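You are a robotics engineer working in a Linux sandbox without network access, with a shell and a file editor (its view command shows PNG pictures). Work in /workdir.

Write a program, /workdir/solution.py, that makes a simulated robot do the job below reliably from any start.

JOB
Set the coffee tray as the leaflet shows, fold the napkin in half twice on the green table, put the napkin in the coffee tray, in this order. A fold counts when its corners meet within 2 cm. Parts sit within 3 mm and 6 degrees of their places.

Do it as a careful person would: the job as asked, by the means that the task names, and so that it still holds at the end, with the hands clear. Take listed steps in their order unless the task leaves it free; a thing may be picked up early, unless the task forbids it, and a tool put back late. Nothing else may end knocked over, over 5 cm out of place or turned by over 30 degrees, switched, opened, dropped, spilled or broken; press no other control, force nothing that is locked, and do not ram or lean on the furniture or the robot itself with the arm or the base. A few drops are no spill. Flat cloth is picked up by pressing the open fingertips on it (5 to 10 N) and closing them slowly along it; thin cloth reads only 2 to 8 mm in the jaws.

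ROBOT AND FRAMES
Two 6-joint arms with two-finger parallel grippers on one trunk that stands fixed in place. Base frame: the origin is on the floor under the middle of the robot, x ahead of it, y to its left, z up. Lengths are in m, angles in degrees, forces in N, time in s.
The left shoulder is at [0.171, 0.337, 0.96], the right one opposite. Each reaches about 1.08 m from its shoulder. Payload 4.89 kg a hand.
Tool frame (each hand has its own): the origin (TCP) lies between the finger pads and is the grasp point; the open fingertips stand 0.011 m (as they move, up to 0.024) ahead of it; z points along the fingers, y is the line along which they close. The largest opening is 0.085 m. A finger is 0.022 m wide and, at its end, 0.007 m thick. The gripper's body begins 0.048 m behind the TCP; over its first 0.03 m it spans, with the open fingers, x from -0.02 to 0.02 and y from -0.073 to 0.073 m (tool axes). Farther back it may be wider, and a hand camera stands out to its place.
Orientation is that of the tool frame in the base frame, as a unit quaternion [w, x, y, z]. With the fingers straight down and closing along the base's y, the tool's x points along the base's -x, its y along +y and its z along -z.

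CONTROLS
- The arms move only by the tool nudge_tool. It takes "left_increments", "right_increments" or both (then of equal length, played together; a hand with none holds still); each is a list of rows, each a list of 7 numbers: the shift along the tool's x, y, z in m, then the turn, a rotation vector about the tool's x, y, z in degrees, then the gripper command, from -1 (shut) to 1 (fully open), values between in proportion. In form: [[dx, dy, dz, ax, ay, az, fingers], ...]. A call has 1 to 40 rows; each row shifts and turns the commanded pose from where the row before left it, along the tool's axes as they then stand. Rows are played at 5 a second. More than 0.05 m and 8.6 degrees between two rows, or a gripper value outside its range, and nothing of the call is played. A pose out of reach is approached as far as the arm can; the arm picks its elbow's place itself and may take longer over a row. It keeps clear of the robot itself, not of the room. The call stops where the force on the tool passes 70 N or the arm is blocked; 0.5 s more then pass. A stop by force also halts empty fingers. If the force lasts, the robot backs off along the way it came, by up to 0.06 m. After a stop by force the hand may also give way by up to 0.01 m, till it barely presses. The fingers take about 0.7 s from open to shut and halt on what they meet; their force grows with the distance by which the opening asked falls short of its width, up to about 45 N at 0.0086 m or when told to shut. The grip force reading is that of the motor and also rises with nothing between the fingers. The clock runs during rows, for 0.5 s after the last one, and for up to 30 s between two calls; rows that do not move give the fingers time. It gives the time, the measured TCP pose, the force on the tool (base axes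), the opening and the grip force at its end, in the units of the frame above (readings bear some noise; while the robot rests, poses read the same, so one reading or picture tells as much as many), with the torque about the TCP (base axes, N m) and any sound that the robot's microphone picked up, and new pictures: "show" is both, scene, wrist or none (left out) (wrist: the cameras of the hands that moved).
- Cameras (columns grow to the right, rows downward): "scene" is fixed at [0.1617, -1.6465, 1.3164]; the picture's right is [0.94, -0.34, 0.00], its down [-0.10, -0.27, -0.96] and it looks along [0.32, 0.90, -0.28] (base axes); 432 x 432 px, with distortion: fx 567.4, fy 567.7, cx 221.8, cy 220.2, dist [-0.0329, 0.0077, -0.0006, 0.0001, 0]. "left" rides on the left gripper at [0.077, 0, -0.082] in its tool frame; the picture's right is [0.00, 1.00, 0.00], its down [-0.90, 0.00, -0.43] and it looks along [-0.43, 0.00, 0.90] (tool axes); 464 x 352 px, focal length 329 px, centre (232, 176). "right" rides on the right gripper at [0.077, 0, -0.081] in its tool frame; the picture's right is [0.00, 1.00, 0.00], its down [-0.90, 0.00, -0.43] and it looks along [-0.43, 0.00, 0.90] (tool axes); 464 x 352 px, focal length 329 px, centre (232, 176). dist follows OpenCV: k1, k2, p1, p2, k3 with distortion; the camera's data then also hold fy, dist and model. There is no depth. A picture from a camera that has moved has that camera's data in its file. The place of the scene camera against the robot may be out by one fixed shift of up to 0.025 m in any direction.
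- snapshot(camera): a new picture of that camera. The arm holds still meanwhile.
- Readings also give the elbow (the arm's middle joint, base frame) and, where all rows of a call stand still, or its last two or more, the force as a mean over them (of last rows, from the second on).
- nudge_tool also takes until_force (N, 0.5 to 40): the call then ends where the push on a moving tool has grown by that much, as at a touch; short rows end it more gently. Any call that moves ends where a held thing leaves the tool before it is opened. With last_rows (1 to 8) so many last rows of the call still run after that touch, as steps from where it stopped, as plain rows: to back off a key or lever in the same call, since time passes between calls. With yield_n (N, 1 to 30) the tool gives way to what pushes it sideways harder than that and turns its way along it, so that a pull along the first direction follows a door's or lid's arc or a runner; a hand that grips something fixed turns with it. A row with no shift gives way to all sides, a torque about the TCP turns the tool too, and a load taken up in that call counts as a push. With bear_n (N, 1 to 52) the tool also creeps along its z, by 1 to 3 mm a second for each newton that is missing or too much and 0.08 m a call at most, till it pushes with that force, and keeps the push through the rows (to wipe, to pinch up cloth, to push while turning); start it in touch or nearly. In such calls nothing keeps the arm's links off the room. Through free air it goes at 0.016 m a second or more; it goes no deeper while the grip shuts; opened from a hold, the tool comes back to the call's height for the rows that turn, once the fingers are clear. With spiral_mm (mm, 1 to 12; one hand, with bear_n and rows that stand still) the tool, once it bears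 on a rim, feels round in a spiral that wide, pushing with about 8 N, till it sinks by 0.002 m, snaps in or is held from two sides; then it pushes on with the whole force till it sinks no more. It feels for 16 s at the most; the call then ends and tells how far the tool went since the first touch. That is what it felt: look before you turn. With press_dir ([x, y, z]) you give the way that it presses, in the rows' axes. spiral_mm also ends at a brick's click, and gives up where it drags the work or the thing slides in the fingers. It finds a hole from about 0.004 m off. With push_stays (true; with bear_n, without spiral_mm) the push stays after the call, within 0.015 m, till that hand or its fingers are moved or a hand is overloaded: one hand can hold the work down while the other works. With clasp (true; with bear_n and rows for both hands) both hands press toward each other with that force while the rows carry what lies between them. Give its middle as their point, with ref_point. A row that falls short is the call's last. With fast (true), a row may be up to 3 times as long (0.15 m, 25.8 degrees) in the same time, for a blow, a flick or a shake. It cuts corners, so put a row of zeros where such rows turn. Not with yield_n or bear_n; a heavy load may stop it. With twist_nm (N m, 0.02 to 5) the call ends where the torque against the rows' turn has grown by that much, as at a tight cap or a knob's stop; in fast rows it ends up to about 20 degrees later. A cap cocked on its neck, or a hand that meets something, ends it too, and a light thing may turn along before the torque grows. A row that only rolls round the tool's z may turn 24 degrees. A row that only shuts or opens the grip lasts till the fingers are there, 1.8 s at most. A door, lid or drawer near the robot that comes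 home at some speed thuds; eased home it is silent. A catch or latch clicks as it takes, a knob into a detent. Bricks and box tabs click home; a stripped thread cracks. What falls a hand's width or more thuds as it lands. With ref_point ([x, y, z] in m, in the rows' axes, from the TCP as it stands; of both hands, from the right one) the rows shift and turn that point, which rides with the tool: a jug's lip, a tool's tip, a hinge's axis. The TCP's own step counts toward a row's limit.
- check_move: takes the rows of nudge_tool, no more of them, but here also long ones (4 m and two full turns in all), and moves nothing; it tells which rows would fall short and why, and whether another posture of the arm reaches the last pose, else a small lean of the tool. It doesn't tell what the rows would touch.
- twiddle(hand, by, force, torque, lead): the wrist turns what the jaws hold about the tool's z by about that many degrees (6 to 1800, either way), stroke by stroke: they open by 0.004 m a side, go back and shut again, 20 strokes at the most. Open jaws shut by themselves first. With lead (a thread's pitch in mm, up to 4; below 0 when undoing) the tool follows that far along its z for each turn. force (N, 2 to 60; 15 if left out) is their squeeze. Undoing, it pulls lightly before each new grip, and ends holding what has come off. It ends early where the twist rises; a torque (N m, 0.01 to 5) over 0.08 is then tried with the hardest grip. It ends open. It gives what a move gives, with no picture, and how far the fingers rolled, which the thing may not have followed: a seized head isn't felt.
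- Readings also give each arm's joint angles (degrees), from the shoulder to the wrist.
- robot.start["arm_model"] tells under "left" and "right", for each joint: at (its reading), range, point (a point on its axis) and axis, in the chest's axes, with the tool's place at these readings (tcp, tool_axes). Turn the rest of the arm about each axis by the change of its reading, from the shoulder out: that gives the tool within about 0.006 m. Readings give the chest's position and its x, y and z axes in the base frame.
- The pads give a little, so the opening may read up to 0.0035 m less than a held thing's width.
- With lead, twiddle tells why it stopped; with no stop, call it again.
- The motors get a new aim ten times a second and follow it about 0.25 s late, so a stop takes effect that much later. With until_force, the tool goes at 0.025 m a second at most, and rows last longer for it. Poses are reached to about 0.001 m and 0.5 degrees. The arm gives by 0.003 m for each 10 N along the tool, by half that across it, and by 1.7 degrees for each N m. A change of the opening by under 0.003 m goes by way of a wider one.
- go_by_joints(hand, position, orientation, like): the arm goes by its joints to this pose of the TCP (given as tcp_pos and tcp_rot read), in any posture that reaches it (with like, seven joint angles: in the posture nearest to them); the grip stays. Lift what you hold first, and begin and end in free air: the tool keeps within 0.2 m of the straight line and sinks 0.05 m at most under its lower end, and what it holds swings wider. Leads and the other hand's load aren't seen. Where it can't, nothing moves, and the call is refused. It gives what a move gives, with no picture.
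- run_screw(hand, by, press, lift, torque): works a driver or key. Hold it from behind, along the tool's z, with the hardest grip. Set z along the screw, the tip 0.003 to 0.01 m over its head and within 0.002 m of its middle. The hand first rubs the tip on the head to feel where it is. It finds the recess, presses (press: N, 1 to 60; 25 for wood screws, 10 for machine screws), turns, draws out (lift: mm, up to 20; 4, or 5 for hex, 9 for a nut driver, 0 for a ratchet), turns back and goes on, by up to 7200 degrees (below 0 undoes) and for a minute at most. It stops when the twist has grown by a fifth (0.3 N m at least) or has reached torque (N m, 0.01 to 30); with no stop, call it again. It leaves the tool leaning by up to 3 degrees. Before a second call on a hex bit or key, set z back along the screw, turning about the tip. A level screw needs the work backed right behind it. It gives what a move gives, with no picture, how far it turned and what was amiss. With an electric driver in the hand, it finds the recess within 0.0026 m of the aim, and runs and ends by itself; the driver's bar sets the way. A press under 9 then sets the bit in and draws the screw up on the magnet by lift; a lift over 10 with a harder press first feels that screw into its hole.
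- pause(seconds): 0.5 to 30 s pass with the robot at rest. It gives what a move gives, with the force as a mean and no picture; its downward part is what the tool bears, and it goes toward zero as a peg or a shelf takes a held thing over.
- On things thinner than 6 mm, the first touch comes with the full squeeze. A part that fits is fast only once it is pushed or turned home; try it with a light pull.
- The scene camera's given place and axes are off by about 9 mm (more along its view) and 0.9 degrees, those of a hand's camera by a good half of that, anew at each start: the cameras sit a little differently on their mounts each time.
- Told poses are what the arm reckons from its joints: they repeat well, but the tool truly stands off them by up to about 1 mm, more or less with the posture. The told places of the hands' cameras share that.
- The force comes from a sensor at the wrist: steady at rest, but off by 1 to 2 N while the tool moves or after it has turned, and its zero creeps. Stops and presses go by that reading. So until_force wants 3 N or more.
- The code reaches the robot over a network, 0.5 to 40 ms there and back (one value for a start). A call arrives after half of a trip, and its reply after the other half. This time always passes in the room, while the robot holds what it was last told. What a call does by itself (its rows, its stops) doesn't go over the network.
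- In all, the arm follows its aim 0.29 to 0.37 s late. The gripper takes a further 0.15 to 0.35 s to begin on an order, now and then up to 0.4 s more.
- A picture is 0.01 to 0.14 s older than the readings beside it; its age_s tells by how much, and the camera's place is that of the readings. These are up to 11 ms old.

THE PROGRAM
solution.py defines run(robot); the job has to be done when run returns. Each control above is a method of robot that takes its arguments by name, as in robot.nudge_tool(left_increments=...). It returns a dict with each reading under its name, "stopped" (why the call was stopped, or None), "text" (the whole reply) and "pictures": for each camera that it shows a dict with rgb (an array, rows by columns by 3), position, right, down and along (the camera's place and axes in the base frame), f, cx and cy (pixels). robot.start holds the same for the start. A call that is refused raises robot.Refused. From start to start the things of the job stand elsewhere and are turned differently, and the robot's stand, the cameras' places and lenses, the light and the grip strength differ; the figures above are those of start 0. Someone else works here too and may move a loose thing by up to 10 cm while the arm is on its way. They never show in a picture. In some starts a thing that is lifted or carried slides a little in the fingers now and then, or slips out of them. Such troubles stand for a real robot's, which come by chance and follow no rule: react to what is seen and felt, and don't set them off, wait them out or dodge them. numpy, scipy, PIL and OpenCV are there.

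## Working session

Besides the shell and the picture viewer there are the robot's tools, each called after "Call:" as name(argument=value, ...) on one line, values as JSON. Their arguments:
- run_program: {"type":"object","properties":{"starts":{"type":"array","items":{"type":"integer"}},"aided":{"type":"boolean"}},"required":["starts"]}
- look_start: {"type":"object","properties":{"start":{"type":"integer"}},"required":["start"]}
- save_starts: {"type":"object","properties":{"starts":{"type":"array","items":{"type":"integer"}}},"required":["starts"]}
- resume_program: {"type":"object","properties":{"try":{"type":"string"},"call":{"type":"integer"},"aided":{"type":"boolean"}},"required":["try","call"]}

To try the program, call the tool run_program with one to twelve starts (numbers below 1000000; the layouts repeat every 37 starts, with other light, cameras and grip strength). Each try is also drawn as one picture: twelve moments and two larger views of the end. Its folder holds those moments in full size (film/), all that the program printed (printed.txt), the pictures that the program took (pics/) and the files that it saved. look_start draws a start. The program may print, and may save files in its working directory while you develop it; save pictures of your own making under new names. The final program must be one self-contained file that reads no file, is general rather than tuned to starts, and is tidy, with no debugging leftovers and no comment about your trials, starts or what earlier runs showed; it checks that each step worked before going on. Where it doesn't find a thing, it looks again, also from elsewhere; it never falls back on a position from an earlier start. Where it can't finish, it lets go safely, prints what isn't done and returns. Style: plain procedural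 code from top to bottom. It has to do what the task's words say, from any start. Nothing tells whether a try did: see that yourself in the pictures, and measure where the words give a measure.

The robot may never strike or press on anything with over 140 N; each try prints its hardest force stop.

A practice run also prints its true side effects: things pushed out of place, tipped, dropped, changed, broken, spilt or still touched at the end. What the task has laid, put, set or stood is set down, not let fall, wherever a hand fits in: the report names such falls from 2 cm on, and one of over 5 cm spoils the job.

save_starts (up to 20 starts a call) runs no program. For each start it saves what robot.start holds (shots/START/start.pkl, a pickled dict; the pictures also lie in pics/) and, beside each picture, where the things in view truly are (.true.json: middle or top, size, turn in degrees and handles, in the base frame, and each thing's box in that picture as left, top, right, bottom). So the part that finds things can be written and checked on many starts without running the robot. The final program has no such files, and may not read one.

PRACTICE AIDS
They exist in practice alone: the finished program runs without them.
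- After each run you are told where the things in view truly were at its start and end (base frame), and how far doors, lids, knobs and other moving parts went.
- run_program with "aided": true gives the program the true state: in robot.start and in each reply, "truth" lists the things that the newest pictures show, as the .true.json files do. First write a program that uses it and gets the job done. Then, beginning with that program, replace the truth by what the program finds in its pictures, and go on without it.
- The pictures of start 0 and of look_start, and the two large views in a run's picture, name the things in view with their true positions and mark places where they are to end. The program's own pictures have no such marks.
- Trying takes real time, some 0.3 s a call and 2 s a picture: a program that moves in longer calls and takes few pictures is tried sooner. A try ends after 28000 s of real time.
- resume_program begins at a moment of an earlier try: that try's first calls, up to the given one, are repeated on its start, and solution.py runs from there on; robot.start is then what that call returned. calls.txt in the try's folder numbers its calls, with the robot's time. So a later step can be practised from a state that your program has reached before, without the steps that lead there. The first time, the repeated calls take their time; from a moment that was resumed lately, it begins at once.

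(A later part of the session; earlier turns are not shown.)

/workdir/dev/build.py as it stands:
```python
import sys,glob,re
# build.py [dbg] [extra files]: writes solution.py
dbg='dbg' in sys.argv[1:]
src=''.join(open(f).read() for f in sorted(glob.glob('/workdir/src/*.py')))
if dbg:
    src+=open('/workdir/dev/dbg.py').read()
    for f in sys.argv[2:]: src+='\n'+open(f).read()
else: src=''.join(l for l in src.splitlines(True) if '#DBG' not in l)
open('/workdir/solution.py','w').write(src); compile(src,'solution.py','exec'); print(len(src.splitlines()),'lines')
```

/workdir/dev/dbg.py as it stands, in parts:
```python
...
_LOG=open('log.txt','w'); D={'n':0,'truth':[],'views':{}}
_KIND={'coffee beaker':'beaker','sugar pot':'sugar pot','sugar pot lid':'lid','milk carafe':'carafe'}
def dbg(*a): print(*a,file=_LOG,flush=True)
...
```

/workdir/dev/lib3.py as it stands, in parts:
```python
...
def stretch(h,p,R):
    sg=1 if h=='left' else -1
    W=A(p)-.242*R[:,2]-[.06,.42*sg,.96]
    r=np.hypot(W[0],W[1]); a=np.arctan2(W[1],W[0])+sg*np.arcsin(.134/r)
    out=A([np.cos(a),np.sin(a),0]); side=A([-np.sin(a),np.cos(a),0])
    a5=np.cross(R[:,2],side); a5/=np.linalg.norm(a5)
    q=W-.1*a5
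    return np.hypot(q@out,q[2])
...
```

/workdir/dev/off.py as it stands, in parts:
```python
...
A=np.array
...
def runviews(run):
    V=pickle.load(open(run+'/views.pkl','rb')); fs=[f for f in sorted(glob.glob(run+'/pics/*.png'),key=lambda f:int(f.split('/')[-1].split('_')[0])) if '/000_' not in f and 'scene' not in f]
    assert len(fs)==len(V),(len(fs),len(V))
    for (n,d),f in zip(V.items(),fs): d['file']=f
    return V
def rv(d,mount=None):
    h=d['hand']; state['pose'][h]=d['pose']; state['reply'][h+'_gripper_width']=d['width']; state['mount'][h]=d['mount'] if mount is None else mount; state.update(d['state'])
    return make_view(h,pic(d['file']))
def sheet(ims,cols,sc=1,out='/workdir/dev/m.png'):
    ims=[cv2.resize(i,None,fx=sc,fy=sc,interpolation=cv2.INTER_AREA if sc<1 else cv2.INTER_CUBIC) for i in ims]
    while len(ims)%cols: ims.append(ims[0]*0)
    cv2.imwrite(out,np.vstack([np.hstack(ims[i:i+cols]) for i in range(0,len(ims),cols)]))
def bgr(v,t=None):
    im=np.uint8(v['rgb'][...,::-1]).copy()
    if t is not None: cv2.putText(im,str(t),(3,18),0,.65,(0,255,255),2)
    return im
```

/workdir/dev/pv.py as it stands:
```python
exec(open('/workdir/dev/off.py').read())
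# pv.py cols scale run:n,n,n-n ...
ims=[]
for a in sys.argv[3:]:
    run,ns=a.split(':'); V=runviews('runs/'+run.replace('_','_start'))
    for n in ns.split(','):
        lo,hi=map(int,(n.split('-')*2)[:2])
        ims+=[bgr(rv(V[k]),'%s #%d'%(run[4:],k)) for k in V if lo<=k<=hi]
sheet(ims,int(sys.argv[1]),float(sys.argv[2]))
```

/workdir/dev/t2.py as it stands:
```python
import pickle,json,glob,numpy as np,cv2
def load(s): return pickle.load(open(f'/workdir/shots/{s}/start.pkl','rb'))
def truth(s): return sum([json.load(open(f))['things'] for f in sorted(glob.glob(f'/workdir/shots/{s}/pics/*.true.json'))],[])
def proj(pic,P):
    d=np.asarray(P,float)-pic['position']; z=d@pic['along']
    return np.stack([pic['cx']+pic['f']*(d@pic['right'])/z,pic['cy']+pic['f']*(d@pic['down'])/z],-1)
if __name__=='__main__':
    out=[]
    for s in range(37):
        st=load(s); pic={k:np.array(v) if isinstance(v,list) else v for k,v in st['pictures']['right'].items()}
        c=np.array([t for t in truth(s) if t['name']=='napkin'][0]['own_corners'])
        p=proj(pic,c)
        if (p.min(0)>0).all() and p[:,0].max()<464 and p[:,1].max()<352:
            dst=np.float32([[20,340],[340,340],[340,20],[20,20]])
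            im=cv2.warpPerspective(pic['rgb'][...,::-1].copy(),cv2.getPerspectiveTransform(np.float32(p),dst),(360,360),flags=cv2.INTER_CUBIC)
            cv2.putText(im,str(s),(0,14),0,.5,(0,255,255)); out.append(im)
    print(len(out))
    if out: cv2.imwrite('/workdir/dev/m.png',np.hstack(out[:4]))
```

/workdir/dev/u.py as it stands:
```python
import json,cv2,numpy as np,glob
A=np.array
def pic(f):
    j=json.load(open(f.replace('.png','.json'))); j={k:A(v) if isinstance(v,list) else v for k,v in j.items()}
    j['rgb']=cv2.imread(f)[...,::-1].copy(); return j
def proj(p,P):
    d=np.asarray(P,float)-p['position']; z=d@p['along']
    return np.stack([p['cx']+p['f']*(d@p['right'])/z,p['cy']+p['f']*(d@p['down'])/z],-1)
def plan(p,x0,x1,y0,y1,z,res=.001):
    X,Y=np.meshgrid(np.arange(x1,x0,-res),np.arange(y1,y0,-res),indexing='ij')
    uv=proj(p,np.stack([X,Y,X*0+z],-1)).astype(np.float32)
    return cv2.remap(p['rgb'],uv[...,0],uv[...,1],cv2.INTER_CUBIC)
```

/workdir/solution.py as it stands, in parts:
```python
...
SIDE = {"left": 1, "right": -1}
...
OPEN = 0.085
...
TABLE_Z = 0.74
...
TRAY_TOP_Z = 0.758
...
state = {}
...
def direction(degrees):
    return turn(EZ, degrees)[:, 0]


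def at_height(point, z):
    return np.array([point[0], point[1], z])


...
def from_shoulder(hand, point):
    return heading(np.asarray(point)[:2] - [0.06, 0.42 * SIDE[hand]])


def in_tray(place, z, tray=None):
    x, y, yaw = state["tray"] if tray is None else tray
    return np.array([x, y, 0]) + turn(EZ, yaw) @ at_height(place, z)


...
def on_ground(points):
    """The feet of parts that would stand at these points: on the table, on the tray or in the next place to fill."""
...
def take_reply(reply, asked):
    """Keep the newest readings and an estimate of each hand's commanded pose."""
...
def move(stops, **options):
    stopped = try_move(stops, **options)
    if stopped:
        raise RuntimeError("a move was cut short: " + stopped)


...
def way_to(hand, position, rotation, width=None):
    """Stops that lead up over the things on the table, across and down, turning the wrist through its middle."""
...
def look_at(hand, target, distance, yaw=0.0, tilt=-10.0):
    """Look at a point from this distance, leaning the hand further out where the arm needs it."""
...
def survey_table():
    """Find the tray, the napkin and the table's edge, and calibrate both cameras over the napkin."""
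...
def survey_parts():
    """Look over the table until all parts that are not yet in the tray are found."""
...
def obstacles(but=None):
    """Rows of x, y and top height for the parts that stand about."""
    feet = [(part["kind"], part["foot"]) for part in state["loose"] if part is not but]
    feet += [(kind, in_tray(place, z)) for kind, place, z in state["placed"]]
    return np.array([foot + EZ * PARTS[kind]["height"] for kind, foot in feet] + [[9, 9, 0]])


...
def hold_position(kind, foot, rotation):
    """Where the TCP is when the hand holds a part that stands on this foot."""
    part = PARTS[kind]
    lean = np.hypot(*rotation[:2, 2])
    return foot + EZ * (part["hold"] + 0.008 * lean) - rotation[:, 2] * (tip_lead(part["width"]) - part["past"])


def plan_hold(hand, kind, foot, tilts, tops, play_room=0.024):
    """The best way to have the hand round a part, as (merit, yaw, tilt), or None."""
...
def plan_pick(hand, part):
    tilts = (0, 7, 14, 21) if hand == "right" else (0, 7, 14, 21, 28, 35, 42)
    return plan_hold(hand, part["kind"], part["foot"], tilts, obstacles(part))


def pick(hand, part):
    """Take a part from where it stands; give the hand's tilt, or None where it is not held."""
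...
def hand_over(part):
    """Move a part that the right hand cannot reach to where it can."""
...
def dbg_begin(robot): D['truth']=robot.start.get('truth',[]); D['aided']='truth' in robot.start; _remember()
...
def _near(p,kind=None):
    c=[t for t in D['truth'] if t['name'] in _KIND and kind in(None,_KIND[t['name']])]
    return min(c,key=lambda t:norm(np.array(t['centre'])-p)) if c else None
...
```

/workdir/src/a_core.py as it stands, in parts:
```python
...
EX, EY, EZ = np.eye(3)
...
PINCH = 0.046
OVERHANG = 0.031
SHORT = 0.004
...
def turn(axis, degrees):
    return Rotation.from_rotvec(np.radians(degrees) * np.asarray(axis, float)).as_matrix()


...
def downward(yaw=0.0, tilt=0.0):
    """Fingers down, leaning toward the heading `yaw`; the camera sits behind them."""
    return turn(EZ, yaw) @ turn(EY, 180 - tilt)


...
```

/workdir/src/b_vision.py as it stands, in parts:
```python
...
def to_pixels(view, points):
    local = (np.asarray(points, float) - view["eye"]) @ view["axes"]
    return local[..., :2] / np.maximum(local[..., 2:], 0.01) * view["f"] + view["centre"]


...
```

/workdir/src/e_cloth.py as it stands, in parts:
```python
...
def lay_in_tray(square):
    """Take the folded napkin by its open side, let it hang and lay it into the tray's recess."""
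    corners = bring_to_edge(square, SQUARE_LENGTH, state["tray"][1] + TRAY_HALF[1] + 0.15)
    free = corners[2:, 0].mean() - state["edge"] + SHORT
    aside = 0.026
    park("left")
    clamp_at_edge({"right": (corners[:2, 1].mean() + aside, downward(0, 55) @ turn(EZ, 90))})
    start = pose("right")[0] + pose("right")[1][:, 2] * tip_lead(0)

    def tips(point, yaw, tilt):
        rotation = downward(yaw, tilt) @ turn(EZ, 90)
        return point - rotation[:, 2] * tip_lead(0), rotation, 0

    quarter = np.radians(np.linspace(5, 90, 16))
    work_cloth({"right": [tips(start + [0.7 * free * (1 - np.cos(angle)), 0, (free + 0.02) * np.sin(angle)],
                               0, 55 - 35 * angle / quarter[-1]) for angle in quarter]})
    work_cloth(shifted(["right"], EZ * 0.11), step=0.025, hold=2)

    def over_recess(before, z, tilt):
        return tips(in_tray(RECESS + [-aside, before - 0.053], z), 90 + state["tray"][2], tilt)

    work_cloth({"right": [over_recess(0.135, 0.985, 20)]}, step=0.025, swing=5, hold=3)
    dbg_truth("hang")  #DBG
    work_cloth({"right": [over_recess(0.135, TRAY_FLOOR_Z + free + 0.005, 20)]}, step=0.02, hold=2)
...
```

```bash
cd /workdir && python - <<'EOF'
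import re
s=open('src/a_core.py').read().replace("OVERHANG = 0.031","OVERHANG = 0.025"); open('src/a_core.py','w').write(s)
s=open('src/e_cloth.py').read()
s=s.replace("downward(0, 55) @ turn(EZ, 90))})","downward(0, 70) @ turn(EZ, 90))})").replace("0, 55 - 35 * angle / quarter[-1])","0, 70 - 50 * angle / quarter[-1])")
open('src/e_cloth.py','w').write(s)
import pickle
V=pickle.load(open('runs/029_start13/views.pkl','rb'))
for n in list(V)[-11:]:
    print(n,V[n]['hand'],V[n]['pose'][0].round(3),[t for t in V[n]['truth'] if t['name']=='coffee beaker' and t['tilt']>5])
S=pickle.load(open(sorted(__import__('glob').glob('shots/*/start.pkl'))[0],'rb'))
print(S['arm_model']['right'])
EOF
python dev/pv.py 3 1 029_13:172-185
```

```text
172 right [0.714 0.219 0.827] []
178 right [0.7   0.033 0.993] [{'name': 'coffee beaker', 'centre': [0.765, 0.042, 0.764], 'size': [0.048, 0.048, 0.056], 'yaw': 41.0, 'tilt': 90, 'foot_top_z': [0.735, 0.793]}]
180 right [0.71  0.009 0.993] [{'name': 'coffee beaker', 'centre': [0.765, 0.042, 0.764], 'size': [0.048, 0.048, 0.056], 'yaw': 41.0, 'tilt': 90, 'foot_top_z': [0.735, 0.793]}]
183 left [0.798 0.326 1.045] [{'name': 'coffee beaker', 'centre': [0.765, 0.042, 0.764], 'size': [0.048, 0.048, 0.056], 'yaw': 41.0, 'tilt': 90, 'foot_top_z': [0.735, 0.793]}]
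185 left [0.798 0.566 1.045] [{'name': 'coffee beaker', 'centre': [0.765, 0.042, 0.764], 'size': [0.048, 0.048, 0.056], 'yaw': 41.0, 'tilt': 90, 'foot_top_z': [0.735, 0.793]}]
187 left [0.906 0.457 1.027] [{'name': 'coffee beaker', 'centre': [0.765, 0.042, 0.764], 'size': [0.048, 0.048, 0.056], 'yaw': 41.0, 'tilt': 90, 'foot_top_z': [0.735, 0.793]}]
189 left [0.728 0.418 1.045] [{'name': 'coffee beaker', 'centre': [0.765, 0.042, 0.764], 'size': [0.048, 0.048, 0.056], 'yaw': 41.0, 'tilt': 90, 'foot_top_z': [0.735, 0.793]}]
191 left [0.809 0.145 1.045] [{'name': 'coffee beaker', 'centre': [0.765, 0.042, 0.764], 'size': [0.048, 0.048, 0.056], 'yaw': 41.0, 'tilt': 90, 'foot_top_z': [0.735, 0.793]}]
193 left [0.82  0.757 1.037] [{'name': 'coffee beaker', 'centre': [0.765, 0.042, 0.764], 'size': [0.048, 0.048, 0.056], 'yaw': 41.0, 'tilt': 90, 'foot_top_z': [0.735, 0.793]}]
196 right [0.772 0.006 1.038] [{'name': 'coffee beaker', 'centre': [0.765, 0.042, 0.764], 'size': [0.048, 0.048, 0.056], 'yaw': 41.0, 'tilt': 90, 'foot_top_z': [0.735, 0.793]}]
198 right [ 0.798 -0.244  1.045] [{'name': 'coffee beaker', 'centre': [0.765, 0.042, 0.764], 'size': [0.048, 0.048, 0.056], 'yaw': 41.0, 'tilt': 90, 'foot_top_z': [0.735, 0.793]}]
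{'at': [4.64, 3.6, 0.0, 101.59, 105.1, 90.01, 4.68], 'range': [[-170.0, 170.0], [-95.0, 112.0], [0.0, 0.0], [2.0, 164.0], [-66.0, 273.0], [-170.0, 170.0], [-175.0, 175.0]], 'point': [[0.06, -0.42, 0.0], [0.0488, -0.2825, 0.0], [0.0488, -0.2825, 0.0], [0.0861, -0.4109, 0.4242], [0.4631, -0.3803, 0.3214], [0.4529, -0.2537, 0.3214], [0.5524, -0.2456, 0.2213]], 'axis': [[0.0, 0.0, 1.0], [-0.0809, 0.9967, 0.0], [0.0, 0.0, 0.0], [-0.0809, 0.9967, 0.0], [0.0809, -0.9967, 0.0], [-0.9967, -0.0809, 0.0015], [-0.0015, -0.0002, -1.0]], 'slides': [False, False, False, False, False, False, False], 'tcp': [0.5522, -0.2457, 0.0792], 'tool_axes': [[-1.0, 0.0006, 0.0015], [0.0006, 1.0, -0.0002], [-0.0015, -0.0002, -1.0]]}
```

View /workdir/dev/m.png

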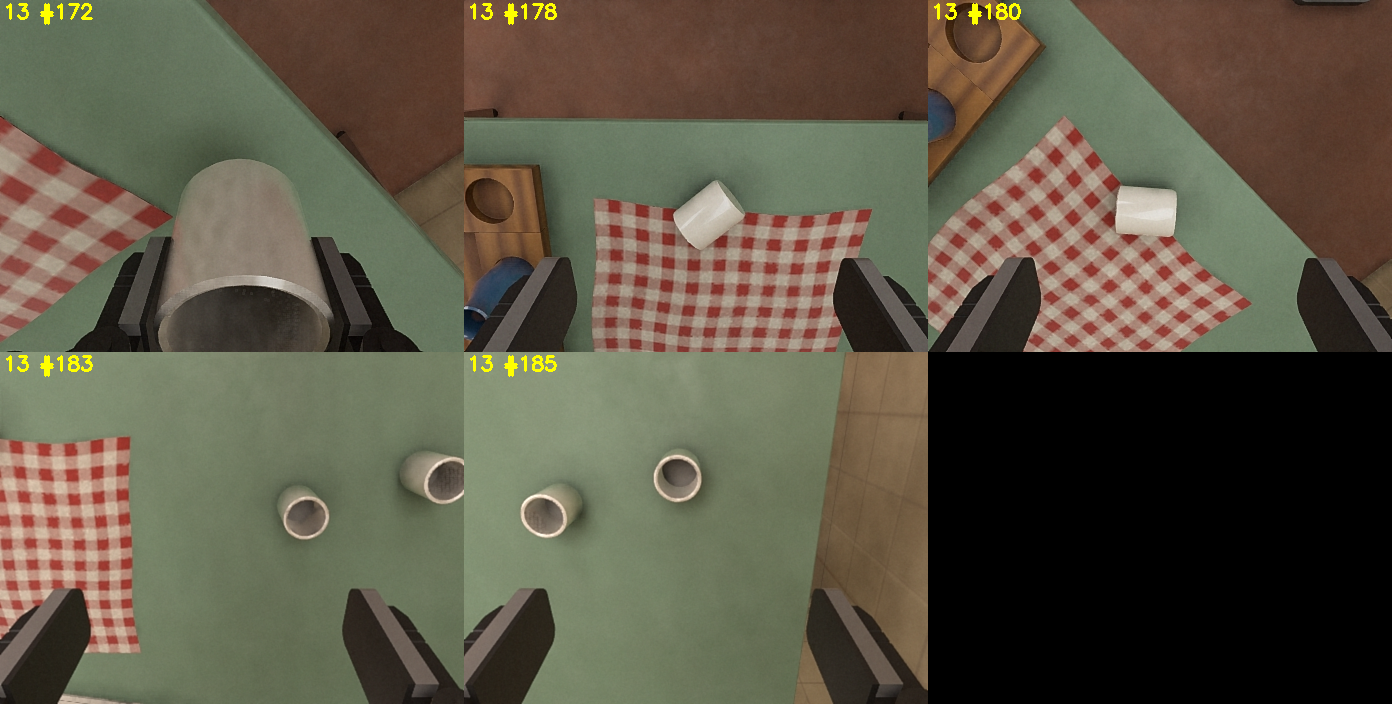

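```bash
cd /workdir && grep -n -A3 "outline" dev/lib3.py runs/023_start*/solution.py | grep -E "outline=|^\S+-\s+\(" | head -12 | cut -c1-260
cat > dev/x_fall.py <<'EOF'
def run(robot):
    state.update(robot=robot, pose={}, green={}, loose=[], placed=[], grip={hand: OPEN for hand in SIDE}, mount={hand: np.zeros(6) for hand in SIDE})
    take_reply(robot.start, {}); dbg_begin(robot)
    try:
        survey_table(); survey_parts(); rs=np.random.RandomState(int(abs(state['tray'][1])*1e5))
        m=state['napkin'][0]; u=lambda a:rs.uniform(-a,a)
        far=[(in_tray((.05,-.04),0),1),(in_tray(np.array([-.015,.108])+.013*direction(u(180))[:2],0),0),(in_tray((-.067+.003,-.09),0),0)]
        mid=[(in_tray((-.09,.143+.002),0),0),(in_tray(np.array([-.103,0])+.012*direction(u(180))[:2],0),0)]
        nap=[(at_height(m+[.02,-.05],0),1),(at_height(m+[-.07,.05],0),1),(at_height(m+[-.04,.17],0),1)]
        spots=[far[i] for i in sorted(rs.choice(3,1,False))]+[mid[rs.randint(2)]]+nap
        parts=[p for p in state['loose'] if p['kind']!='lid']; parts.sort(key=lambda p:p['foot'][1]+p['foot'][0]+u(.2))
        for part,(spot,lie) in zip(parts,spots):
          try:
            kind=part['kind']; hand='right' if spot[1]<m[1] or plan_pick('right',part) else 'left'
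            if plan_pick(hand,part) is None: hand_over(part)
            tilt=pick(hand,part)
            if tilt is None: continue
            foot=on_ground(spot); foot[2]=foot[2] if lie else TRAY_TOP_Z
            out=from_shoulder(hand,foot); yaw=out+u(120)
            if lie:
                P=foot+EZ*.05; R0=downward(yaw,tilt); ok=[]
                for yaw in [yaw]+list(out+rs.uniform(-140,140,30)):
                    for t in rs.permutation([tilt+55,tilt-55]):
                        if t<60 and stretch(hand,P+EZ*.01,downward(yaw,t))<.78 and stretch(hand,P+EZ*.1,downward(yaw,tilt))<.79: ok.append((yaw,t))
                yaw,t=ok[0]; P=P+EZ*(.03 if t>0 else .005)
                move({hand:way_to(hand,at_height(P,.9),downward(yaw,tilt))+[(None,downward(yaw,t),None),(P,None,None)]},hold=1)
                move({hand:[(None,None,.085)]},rows=2,hold=2); move({hand:[(at_height(P,.92),None,None),(None,downward(yaw,0),None)]})
            else:
                plan=plan_hold(hand,kind,foot,(tilt,),obstacles(part),.014); R=downward(plan[1],tilt)
                move({hand:way_to(hand,hold_position(kind,foot+EZ*.012,R),R)},hold=1)
                move({hand:[(None,None,.085)]},rows=2,hold=2); move({hand:[(at_height(foot,.92),None,None)]})
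            part['foot']=foot; n0=D['n']
            look_at(hand,at_height(foot,TABLE_Z),.36,0); t=_near(foot,kind)
            part['foot']=on_ground(np.array(t['centre']))
            for k in (0,70,-70): look_at(hand,np.array(t['centre'])+[u(.01),u(.01),0],.26,from_shoulder(hand,foot)+k,10)
            t=_near(part['foot'],kind)
            dbg('RES CASE',repr((kind,hand,n0,D['n'],foot.round(3).tolist(),t['centre'],t['tilt'])))
          except Exception as e: dbg('RES ERR',repr(e))
    except Exception as e:
        import traceback; dbg('RES ERR',repr(e),traceback.format_exc().splitlines()[-5:])
EOF
python dev/build.py dbg dev/x_fall.py
```

```text
runs/023_start13/solution.py:44:    "sugar pot": dict(colour="clay", outline=[(0.002, 0.024), (0.0455, 0.024)], width=0.048, hold=0.034, past=0.012),
runs/023_start13/solution.py:45:    "lid": dict(colour="clay", outline=[(0.006, 0.0245), (0.009, 0.0245), (0.016, 0.008), (0.030, 0.008)],
runs/023_start13/solution.py:47:    "carafe": dict(colour="blue", outline=[(0.002, 0.024), (0.045, 0.024), (0.072, 0.0155), (0.0855, 0.0175)],
runs/023_start13/solution.py:49:    "beaker": dict(colour="white", outline=[(0.002, 0.024), (0.0555, 0.024)], width=0.048, hold=0.038, past=0.015),
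runs/023_start3/solution.py:44:    "sugar pot": dict(colour="clay", outline=[(0.002, 0.024), (0.0455, 0.024)], width=0.048, hold=0.034, past=0.012),
runs/023_start3/solution.py:45:    "lid": dict(colour="clay", outline=[(0.006, 0.0245), (0.009, 0.0245), (0.016, 0.008), (0.030, 0.008)],
runs/023_start3/solution.py:47:    "carafe": dict(colour="blue", outline=[(0.002, 0.024), (0.045, 0.024), (0.072, 0.0155), (0.0855, 0.0175)],
runs/023_start3/solution.py:49:    "beaker": dict(colour="white", outline=[(0.002, 0.024), (0.0555, 0.024)], width=0.048, hold=0.038, past=0.015),
runs/023_start4/solution.py:44:    "sugar pot": dict(colour="clay", outline=[(0.002, 0.024), (0.0455, 0.024)], width=0.048, hold=0.034, past=0.012),
runs/023_start4/solution.py:45:    "lid": dict(colour="clay", outline=[(0.006, 0.0245), (0.009, 0.0245), (0.016, 0.008), (0.030, 0.008)],
runs/023_start4/solution.py:47:    "carafe": dict(colour="blue", outline=[(0.002, 0.024), (0.045, 0.024), (0.072, 0.0155), (0.0855, 0.0175)],
runs/023_start4/solution.py:49:    "beaker": dict(colour="white", outline=[(0.002, 0.024), (0.0555, 0.024)], width=0.048, hold=0.038, past=0.015),
1394 lines
```

Call:
run_program(starts=[1,10,12,14,19,24,25,26], aided=true)

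```text
start 1: the program ran to its end; ended at 196 s after 108 calls; force stops 0; side effects: none; picture: runs/034_start1/film.png
truly, at the start (base frame, m): coffee beaker middle [0.755, 0.154, 0.768], turned 100.0 degrees; coffee beaker middle [0.786, 0.396, 0.768], turned 22.0 degrees; coffee beaker middle [0.958, 0.271, 0.768], turned 120.0 degrees; sugar pot middle [0.664, 0.311, 0.763], turned -179.0 degrees; sugar pot lid middle [0.866, 0.147, 0.755], turned -71.0 degrees; milk carafe middle [0.793, 0.236, 0.783], turned 94.0 degrees; napkin middle [0.825, -0.057, 0.74], its own corners [[0.655, 0.085, 0.741], [0.682, -0.216, 0.741], [0.985, -0.194, 0.741], [0.958, 0.107, 0.741]], 100% lying open; green table top [0.985, -0.07, 0.74], turned -90.0 degrees; coffee tray top [0.841, -0.411, 0.746], turned -90.0 degrees; coffee tray middle [0.81, -0.38, 0.749], turned -90.0 degrees
truly, at the end (base frame, m): coffee beaker middle [0.719, -0.185, 0.764], turned -156.0 degrees; coffee beaker middle [0.758, 0.089, 0.764], turned 137.0 degrees; coffee beaker middle [0.761, 0.004, 0.764], turned 174.0 degrees; sugar pot middle [0.848, -0.115, 0.764], turned 24.0 degrees; sugar pot lid middle [0.866, 0.147, 0.755], turned -71.0 degrees; milk carafe middle [0.878, 0.262, 0.783], turned 95.0 degrees; napkin middle [0.824, -0.058, 0.74], its own corners [[0.653, 0.08, 0.741], [0.682, -0.215, 0.741], [0.985, -0.193, 0.741], [0.954, 0.108, 0.741]], 100% lying open; green table top [0.985, -0.07, 0.74], turned -90.0 degrees; coffee tray top [0.841, -0.411, 0.746], turned -90.0 degrees

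start 10: the program ran to its end; ended at 287 s after 156 calls; force stops 0; side effects: none; picture: runs/034_start10/film.png
truly, at the start (base frame, m): coffee beaker middle [0.794, 0.397, 0.768], turned -26.0 degrees; coffee beaker middle [0.707, 0.195, 0.768], turned 102.0 degrees; coffee beaker middle [0.714, 0.356, 0.768], turned -74.0 degrees; sugar pot middle [0.628, 0.272, 0.763], turned -112.0 degrees; sugar pot lid middle [0.703, 0.098, 0.755], turned -138.0 degrees; milk carafe middle [0.875, 0.174, 0.783], turned -170.0 degrees; napkin middle [0.786, -0.096, 0.74], its own corners [[0.622, 0.054, 0.741], [0.636, -0.248, 0.741], [0.94, -0.24, 0.741], [0.926, 0.062, 0.741]], 100% lying open; green table top [0.935, -0.12, 0.74], turned -90.0 degrees; coffee tray top [0.791, -0.461, 0.746], turned -90.0 degrees; coffee tray middle [0.76, -0.43, 0.749], turned -90.0 degrees
truly, at the end (base frame, m): coffee beaker middle [0.815, 0.094, 0.764], turned -10.0 degrees; coffee beaker middle [0.697, -0.042, 0.764], turned 105.0 degrees; coffee beaker middle [0.797, -0.13, 0.764], turned -109.0 degrees; sugar pot middle [0.732, -0.317, 0.781], turned -158.0 degrees; sugar pot lid middle [0.703, 0.098, 0.755], turned -138.0 degrees; milk carafe middle [0.636, -0.413, 0.785], turned 105.0 degrees; napkin middle [0.786, -0.096, 0.74], its own corners [[0.623, 0.054, 0.741], [0.636, -0.248, 0.741], [0.94, -0.24, 0.741], [0.926, 0.062, 0.741]], 100% lying open; coffee tray top [0.791, -0.461, 0.746], turned -90.0 degrees; leaflet middle [1.066, -0.146, 0.873], turned -93.0 degrees; coffee tray middle [0.76, -0.43, 0.749], turned -90.0 degrees

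start 12: the program ran to its end; ended at 246 s after 138 calls; force stops 0; side effects: none; picture: runs/034_start12/film.png
truly, at the start (base frame, m): coffee beaker middle [0.739, 0.196, 0.768], turned 25.0 degrees; coffee beaker middle [0.848, 0.2, 0.768], turned -45.0 degrees; coffee beaker middle [0.658, 0.271, 0.768], turned -58.0 degrees; sugar pot middle [0.8, 0.375, 0.763], turned 36.0 degrees; sugar pot lid middle [0.77, 0.496, 0.755], turned 78.0 degrees; milk carafe middle [0.644, 0.161, 0.783], turned 69.0 degrees; napkin middle [0.764, -0.064, 0.74], its own corners [[0.604, 0.089, 0.741], [0.611, -0.213, 0.741], [0.915, -0.211, 0.741], [0.907, 0.091, 0.741]], 100% lying open; green table top [0.935, -0.07, 0.74], turned -90.0 degrees; coffee tray top [0.791, -0.411, 0.746], turned -90.0 degrees; coffee tray middle [0.76, -0.38, 0.749], turned -90.0 degrees
truly, at the end (base frame, m): coffee beaker middle [0.665, -0.19, 0.764], turned 22.0 degrees; coffee beaker middle [0.698, -0.121, 0.764], turned -174.0 degrees; coffee beaker middle [0.695, -0.005, 0.764], turned 4.0 degrees; sugar pot middle [0.709, 0.113, 0.764], turned 40.0 degrees; sugar pot lid middle [0.77, 0.496, 0.755], turned 78.0 degrees; milk carafe middle [0.817, -0.088, 0.764], turned 50.0 degrees; napkin middle [0.763, -0.064, 0.74], its own corners [[0.604, 0.09, 0.741], [0.61, -0.212, 0.741], [0.913, -0.212, 0.741], [0.908, 0.09, 0.741]], 100% lying open; green table top [0.935, -0.07, 0.74], turned -90.0 degrees; coffee tray middle [0.76, -0.38, 0.749], turned -90.0 degrees

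start 14: the program ran to its end; ended at 213 s after 115 calls; force stops 0; side effects: none; picture: runs/034_start14/film.png
truly, at the start (base frame, m): coffee beaker middle [0.638, 0.212, 0.768], turned -151.0 degrees; coffee beaker middle [0.753, 0.157, 0.768], turned -149.0 degrees; coffee beaker middle [0.67, 0.33, 0.768], turned 5.0 degrees; sugar pot middle [0.945, 0.144, 0.763], turned -26.0 degrees; sugar pot lid middle [0.78, 0.424, 0.755], turned 19.0 degrees; milk carafe middle [0.623, 0.098, 0.783], turned 158.0 degrees; napkin middle [0.772, -0.102, 0.74], its own corners [[0.609, 0.049, 0.741], [0.621, -0.253, 0.741], [0.925, -0.247, 0.741], [0.913, 0.055, 0.741]], 100% lying open; green table top [0.935, -0.12, 0.74], turned -90.0 degrees; coffee tray top [0.791, -0.461, 0.746], turned -90.0 degrees; coffee tray middle [0.76, -0.43, 0.749], turned -90.0 degrees
truly, at the end (base frame, m): coffee beaker middle [0.655, -0.428, 0.781], turned 163.0 degrees; coffee beaker middle [0.78, -0.159, 0.764], turned 175.0 degrees; sugar pot middle [0.959, 0.229, 0.763], turned -22.0 degrees; sugar pot lid middle [0.78, 0.424, 0.755], turned 19.0 degrees; milk carafe middle [0.789, -0.467, 0.77], turned 67.0 degrees; napkin middle [0.772, -0.102, 0.74], its own corners [[0.609, 0.049, 0.741], [0.621, -0.253, 0.741], [0.925, -0.247, 0.741], [0.913, 0.055, 0.741]], 100% lying open; coffee tray top [0.791, -0.461, 0.746], turned -90.0 degrees; leaflet middle [1.111, -0.024, 0.873], turned -88.0 degrees; coffee tray middle [0.76, -0.43, 0.749], turned -90.0 degrees

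start 19: the program ran to its end; ended at 206 s after 112 calls; force stops 0; side effects: none; picture: runs/034_start19/film.png
truly, at the start (base frame, m): coffee beaker middle [0.806, 0.13, 0.768], turned -167.0 degrees; coffee beaker middle [0.689, 0.13, 0.768], turned -64.0 degrees; coffee beaker middle [0.595, 0.179, 0.768], turned 55.0 degrees; sugar pot middle [0.675, 0.327, 0.763], turned 98.0 degrees; sugar pot lid middle [0.864, 0.257, 0.755], turned -132.0 degrees; milk carafe middle [0.761, 0.239, 0.783], turned -170.0 degrees; napkin middle [0.816, -0.118, 0.74], its own corners [[0.654, 0.034, 0.741], [0.664, -0.268, 0.741], [0.968, -0.264, 0.741], [0.958, 0.038, 0.741]], 100% lying open; green table top [0.935, -0.12, 0.74], turned -90.0 degrees; coffee tray top [0.791, -0.461, 0.746], turned -90.0 degrees; coffee tray middle [0.76, -0.43, 0.749], turned -90.0 degrees
truly, at the end (base frame, m): coffee beaker middle [0.841, -0.158, 0.764], turned 38.0 degrees; coffee beaker middle [0.743, -0.065, 0.764], turned -118.0 degrees; coffee beaker middle [0.749, -0.52, 0.77], turned -90.0 degrees; sugar pot middle [0.783, 0.045, 0.764], turned 43.0 degrees; sugar pot lid middle [0.864, 0.257, 0.755], turned -132.0 degrees; milk carafe middle [0.768, 0.308, 0.764], turned 171.0 degrees; napkin middle [0.816, -0.118, 0.74], its own corners [[0.654, 0.034, 0.741], [0.664, -0.268, 0.741], [0.968, -0.264, 0.741], [0.958, 0.038, 0.741]], 100% lying open; green table top [0.935, -0.12, 0.74], turned -90.0 degrees; coffee tray top [0.791, -0.461, 0.746], turned -90.0 degrees; leaflet middle [1.116, -0.167, 0.873], turned -78.0 degrees

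start 24: the program ran to its end; ended at 210 s after 115 calls; force stops 0; side effects: none; picture: runs/034_start24/film.png
truly, at the start (base frame, m): coffee beaker middle [0.703, 0.21, 0.768], turned -99.0 degrees; coffee beaker middle [0.612, 0.177, 0.768], turned -71.0 degrees; coffee beaker middle [0.921, 0.213, 0.768], turned -67.0 degrees; sugar pot middle [0.639, 0.331, 0.763], turned -35.0 degrees; sugar pot lid middle [0.842, 0.396, 0.755], turned -87.0 degrees; milk carafe middle [0.694, 0.129, 0.783], turned 24.0 degrees; napkin middle [0.766, -0.105, 0.74], its own corners [[0.597, 0.039, 0.741], [0.622, -0.262, 0.741], [0.925, -0.244, 0.741], [0.9, 0.058, 0.741]], 100% lying open; green table top [0.935, -0.12, 0.74], turned -90.0 degrees; coffee tray top [0.791, -0.461, 0.746], turned -90.0 degrees; coffee tray middle [0.76, -0.43, 0.749], turned -90.0 degrees
truly, at the end (base frame, m): coffee beaker middle [0.657, -0.427, 0.781], turned -144.0 degrees; coffee beaker middle [0.747, -0.32, 0.781], turned -75.0 degrees; coffee beaker middle [0.75, 0.089, 0.764], turned 19.0 degrees; sugar pot middle [0.638, 0.239, 0.763], turned -42.0 degrees; sugar pot lid middle [0.842, 0.396, 0.755], turned -87.0 degrees; milk carafe middle [0.782, -0.146, 0.764], turned 29.0 degrees; napkin middle [0.766, -0.105, 0.74], its own corners [[0.597, 0.039, 0.741], [0.622, -0.262, 0.741], [0.925, -0.244, 0.741], [0.9, 0.058, 0.741]], 100% lying open; coffee tray top [0.791, -0.461, 0.746], turned -90.0 degrees; leaflet middle [1.081, -0.012, 0.873], turned -88.0 degrees; coffee tray middle [0.76, -0.43, 0.749], turned -90.0 degrees

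start 25: the program ran to its end; ended at 226 s after 127 calls; force stops 0; side effects: none; picture: runs/034_start25/film.png
truly, at the start (base frame, m): coffee beaker middle [0.589, 0.154, 0.768], turned 73.0 degrees; coffee beaker middle [0.684, 0.258, 0.768], turned 131.0 degrees; coffee beaker middle [0.693, 0.088, 0.768], turned 163.0 degrees; sugar pot middle [0.819, 0.086, 0.763], turned -6.0 degrees; sugar pot lid middle [0.699, 0.382, 0.755], turned 52.0 degrees; milk carafe middle [0.828, 0.21, 0.783], turned -56.0 degrees; napkin middle [0.79, -0.115, 0.74], its own corners [[0.63, 0.039, 0.741], [0.636, -0.264, 0.741], [0.94, -0.262, 0.741], [0.934, 0.04, 0.741]], 100% lying open; green table top [0.935, -0.12, 0.74], turned -90.0 degrees; coffee tray top [0.791, -0.461, 0.746], turned -90.0 degrees; coffee tray middle [0.76, -0.43, 0.749], turned -90.0 degrees
truly, at the end (base frame, m): coffee beaker middle [0.81, -0.173, 0.764], turned 160.0 degrees; coffee beaker middle [0.71, -0.059, 0.764], turned -155.0 degrees; coffee beaker middle [0.749, -0.522, 0.77], turned 90.0 degrees; sugar pot middle [0.657, -0.429, 0.776], turned -43.0 degrees; sugar pot lid middle [0.699, 0.382, 0.755], turned 52.0 degrees; milk carafe middle [0.731, 0.046, 0.764], turned -149.0 degrees; napkin middle [0.79, -0.115, 0.74], its own corners [[0.631, 0.039, 0.741], [0.636, -0.263, 0.741], [0.94, -0.262, 0.741], [0.933, 0.04, 0.741]], 100% lying open; green table top [0.935, -0.12, 0.74], turned -90.0 degrees; coffee tray top [0.791, -0.461, 0.746], turned -90.0 degrees; coffee tray middle [0.76, -0.43, 0.749], turned -90.0 degrees

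start 26: the program ran to its end; ended at 210 s after 118 calls; force stops 0; side effects: none; picture: runs/034_start26/film.png
truly, at the start (base frame, m): coffee beaker middle [0.787, 0.124, 0.768], turned -29.0 degrees; coffee beaker middle [0.881, 0.098, 0.768], turned -91.0 degrees; coffee beaker middle [0.68, 0.368, 0.768], turned -171.0 degrees; sugar pot middle [0.644, 0.093, 0.763], turned -32.0 degrees; sugar pot lid middle [0.827, 0.337, 0.755], turned 130.0 degrees; milk carafe middle [0.713, 0.23, 0.783], turned 30.0 degrees; napkin middle [0.781, -0.115, 0.74], its own corners [[0.618, 0.036, 0.741], [0.63, -0.266, 0.741], [0.934, -0.26, 0.741], [0.922, 0.042, 0.741]], 100% lying open; green table top [0.935, -0.12, 0.74], turned -90.0 degrees; coffee tray top [0.791, -0.461, 0.746], turned -90.0 degrees; coffee tray middle [0.76, -0.43, 0.749], turned -90.0 degrees
truly, at the end (base frame, m): coffee beaker middle [0.793, -0.163, 0.764], turned 44.0 degrees; coffee beaker middle [0.664, -0.243, 0.764], turned 65.0 degrees; coffee beaker middle [0.691, 0.31, 0.768], turned -171.0 degrees; sugar pot middle [0.793, -0.446, 0.77], turned -70.0 degrees; sugar pot lid middle [0.827, 0.337, 0.755], turned 130.0 degrees; milk carafe middle [0.754, 0.025, 0.764], turned -156.0 degrees; napkin middle [0.781, -0.115, 0.74], its own corners [[0.618, 0.035, 0.741], [0.632, -0.267, 0.741], [0.934, -0.26, 0.741], [0.921, 0.042, 0.741]], 100% lying open; green table top [0.935, -0.12, 0.74], turned -90.0 degrees; coffee tray top [0.791, -0.461, 0.746], turned -90.0 degrees
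```

```bash
cd /workdir; grep -E "RES (CASE|ERR|LOST)" runs/034_start*/log.txt | cut -c9-200
cat > dev/cases.py <<'EOF'
exec(open('/workdir/dev/off.py').read())
def cases(pat='runs/034_start*'):
    out=[]
    for r in sorted(glob.glob('/workdir/'+pat)):
        V=runviews(r)
        for l in open(r+'/log.txt'):
            if l.startswith('RES CASE'):
                kind,hand,n0,n1,foot,c,tilt=eval(l[9:])
                out.append(dict(run=r.split('start')[-1],kind=kind,hand=hand,foot=A(foot),c=A(c),tilt=tilt,ds=[V[k] for k in V if n0<k<=n1]))
    return out
EOF
cat > dev/t30.py <<'EOF'
exec(open('/workdir/dev/cases.py').read())
ims=[]
for i,c in enumerate(cases()):
    for d in c['ds'][1:]:
        v=rv(d); p=to_pixels(v,c['c']).astype(int); im=cv2.copyMakeBorder(bgr(v),80,80,80,80,0)[p[1]+10:p[1]+150,p[0]+10:p[0]+150].copy()
        if im.shape[:2]!=(140,140): im=np.zeros((140,140,3),np.uint8)
        cv2.putText(im,'%d:%d'%(i,c['tilt']),(2,12),0,.4,(0,255,255),1); ims.append(im)
sheet(ims,12,1)
EOF
python dev/t30.py
```

```text
_start1/log.txt:RES CASE ('beaker', 'right', 48, 56, [0.718, -0.235, 0.758], [0.719, -0.185, 0.764], 90)
_start1/log.txt:RES CASE ('sugar pot', 'right', 65, 73, [0.845, -0.107, 0.74], [0.848, -0.115, 0.764], 90)
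_start1/log.txt:RES CASE ('beaker', 'left', 83, 91, [0.755, -0.007, 0.74], [0.761, 0.004, 0.764], 90)
_start1/log.txt:RES CASE ('beaker', 'left', 100, 108, [0.785, 0.113, 0.74], [0.758, 0.089, 0.764], 90)
_start10/log.txt:RES CASE ('sugar pot', 'right', 44, 52, [0.731, -0.317, 0.758], [0.732, -0.317, 0.781], 0)
_start10/log.txt:RES CASE ('carafe', 'right', 79, 87, [0.666, -0.436, 0.758], [0.636, -0.413, 0.785], 63)
_start10/log.txt:RES CASE ('beaker', 'right', 113, 121, [0.804, -0.145, 0.74], [0.797, -0.13, 0.764], 90)
_start10/log.txt:RES CASE ('beaker', 'right', 130, 138, [0.714, -0.045, 0.74], [0.697, -0.042, 0.764], 90)
_start10/log.txt:RES CASE ('beaker', 'left', 148, 156, [0.744, 0.075, 0.74], [0.815, 0.094, 0.764], 90)
_start12/log.txt:RES CASE ('carafe', 'right', 44, 52, [0.753, -0.285, 0.758], [0.811, -0.091, 0.764], 90)
_start12/log.txt:RES CASE ('beaker', 'right', 61, 69, [0.673, -0.236, 0.758], [0.665, -0.19, 0.764], 90)
_start12/log.txt:RES CASE ('beaker', 'right', 95, 103, [0.782, -0.114, 0.74], [0.698, -0.121, 0.764], 90)
_start12/log.txt:RES CASE ('beaker', 'right', 112, 120, [0.692, -0.014, 0.74], [0.695, -0.005, 0.764], 90)
_start12/log.txt:RES CASE ('sugar pot', 'left', 130, 138, [0.722, 0.106, 0.74], [0.709, 0.113, 0.764], 90)
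_start14/log.txt:RES CASE ('carafe', 'right', 44, 52, [0.809, -0.471, 0.746], [0.789, -0.467, 0.77], 90)
_start14/log.txt:RES CASE ('beaker', 'right', 61, 69, [0.666, -0.438, 0.758], [0.655, -0.428, 0.781], 26)
_start14/log.txt:RES CASE ('beaker', 'right', 78, 86, [0.79, -0.153, 0.74], [0.78, -0.159, 0.764], 90)
_start14/log.txt:RES CASE ('beaker', 'right', 95, 103, [0.7, -0.053, 0.74], [0.709, -0.058, 0.764], 90)
_start19/log.txt:RES CASE ('beaker', 'right', 46, 54, [0.694, -0.519, 0.758], [0.749, -0.52, 0.77], 90)
_start19/log.txt:RES ERR RuntimeError('a move was cut short: stopped in row 9 (right hand): the held thing left the tool; the commanded pose is now the measured one')
_start19/log.txt:RES CASE ('beaker', 'right', 70, 78, [0.834, -0.168, 0.74], [0.841, -0.158, 0.764], 90)
_start19/log.txt:RES CASE ('beaker', 'right', 87, 95, [0.744, -0.068, 0.74], [0.743, -0.065, 0.764], 90)
_start19/log.txt:RES CASE ('sugar pot', 'right', 104, 112, [0.774, 0.052, 0.74], [0.783, 0.045, 0.764], 90)
_start24/log.txt:RES CASE ('beaker', 'right', 44, 52, [0.738, -0.33, 0.758], [0.747, -0.32, 0.781], 30)
_start24/log.txt:RES CASE ('beaker', 'right', 61, 69, [0.657, -0.44, 0.758], [0.657, -0.427, 0.781], 25)
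_start24/log.txt:RES CASE ('carafe', 'right', 78, 86, [0.784, -0.154, 0.74], [0.782, -0.146, 0.764], 90)
_start24/log.txt:RES CASE ('beaker', 'left', 107, 115, [0.724, 0.066, 0.74], [0.75, 0.089, 0.764], 90)
_start25/log.txt:RES CASE ('beaker', 'right', 48, 56, [0.695, -0.522, 0.758], [0.749, -0.522, 0.77], 90)
_start25/log.txt:RES CASE ('sugar pot', 'right', 65, 73, [0.645, -0.437, 0.758], [0.657, -0.429, 0.776], 24)
_start25/log.txt:RES CASE ('beaker', 'right', 84, 92, [0.809, -0.165, 0.74], [0.81, -0.173, 0.764], 90)
_start25/log.txt:RES CASE ('beaker', 'right', 101, 109, [0.719, -0.065, 0.74], [0.71, -0.059, 0.764], 90)
_start25/log.txt:RES CASE ('carafe', 'left', 119, 127, [0.749, 0.055, 0.74], [0.731, 0.046, 0.764], 90)
_start26/log.txt:RES CASE ('sugar pot', 'right', 44, 52, [0.808, -0.468, 0.746], [0.793, -0.446, 0.77], 90)
_start26/log.txt:RES CASE ('beaker', 'right', 63, 71, [0.668, -0.283, 0.758], [0.664, -0.243, 0.764], 90)
_start26/log.txt:RES CASE ('beaker', 'right', 80, 88, [0.8, -0.165, 0.74], [0.793, -0.163, 0.764], 90)
_start26/log.txt:RES CASE ('carafe', 'right', 110, 118, [0.74, 0.055, 0.74], [0.754, 0.025, 0.764], 90)
```

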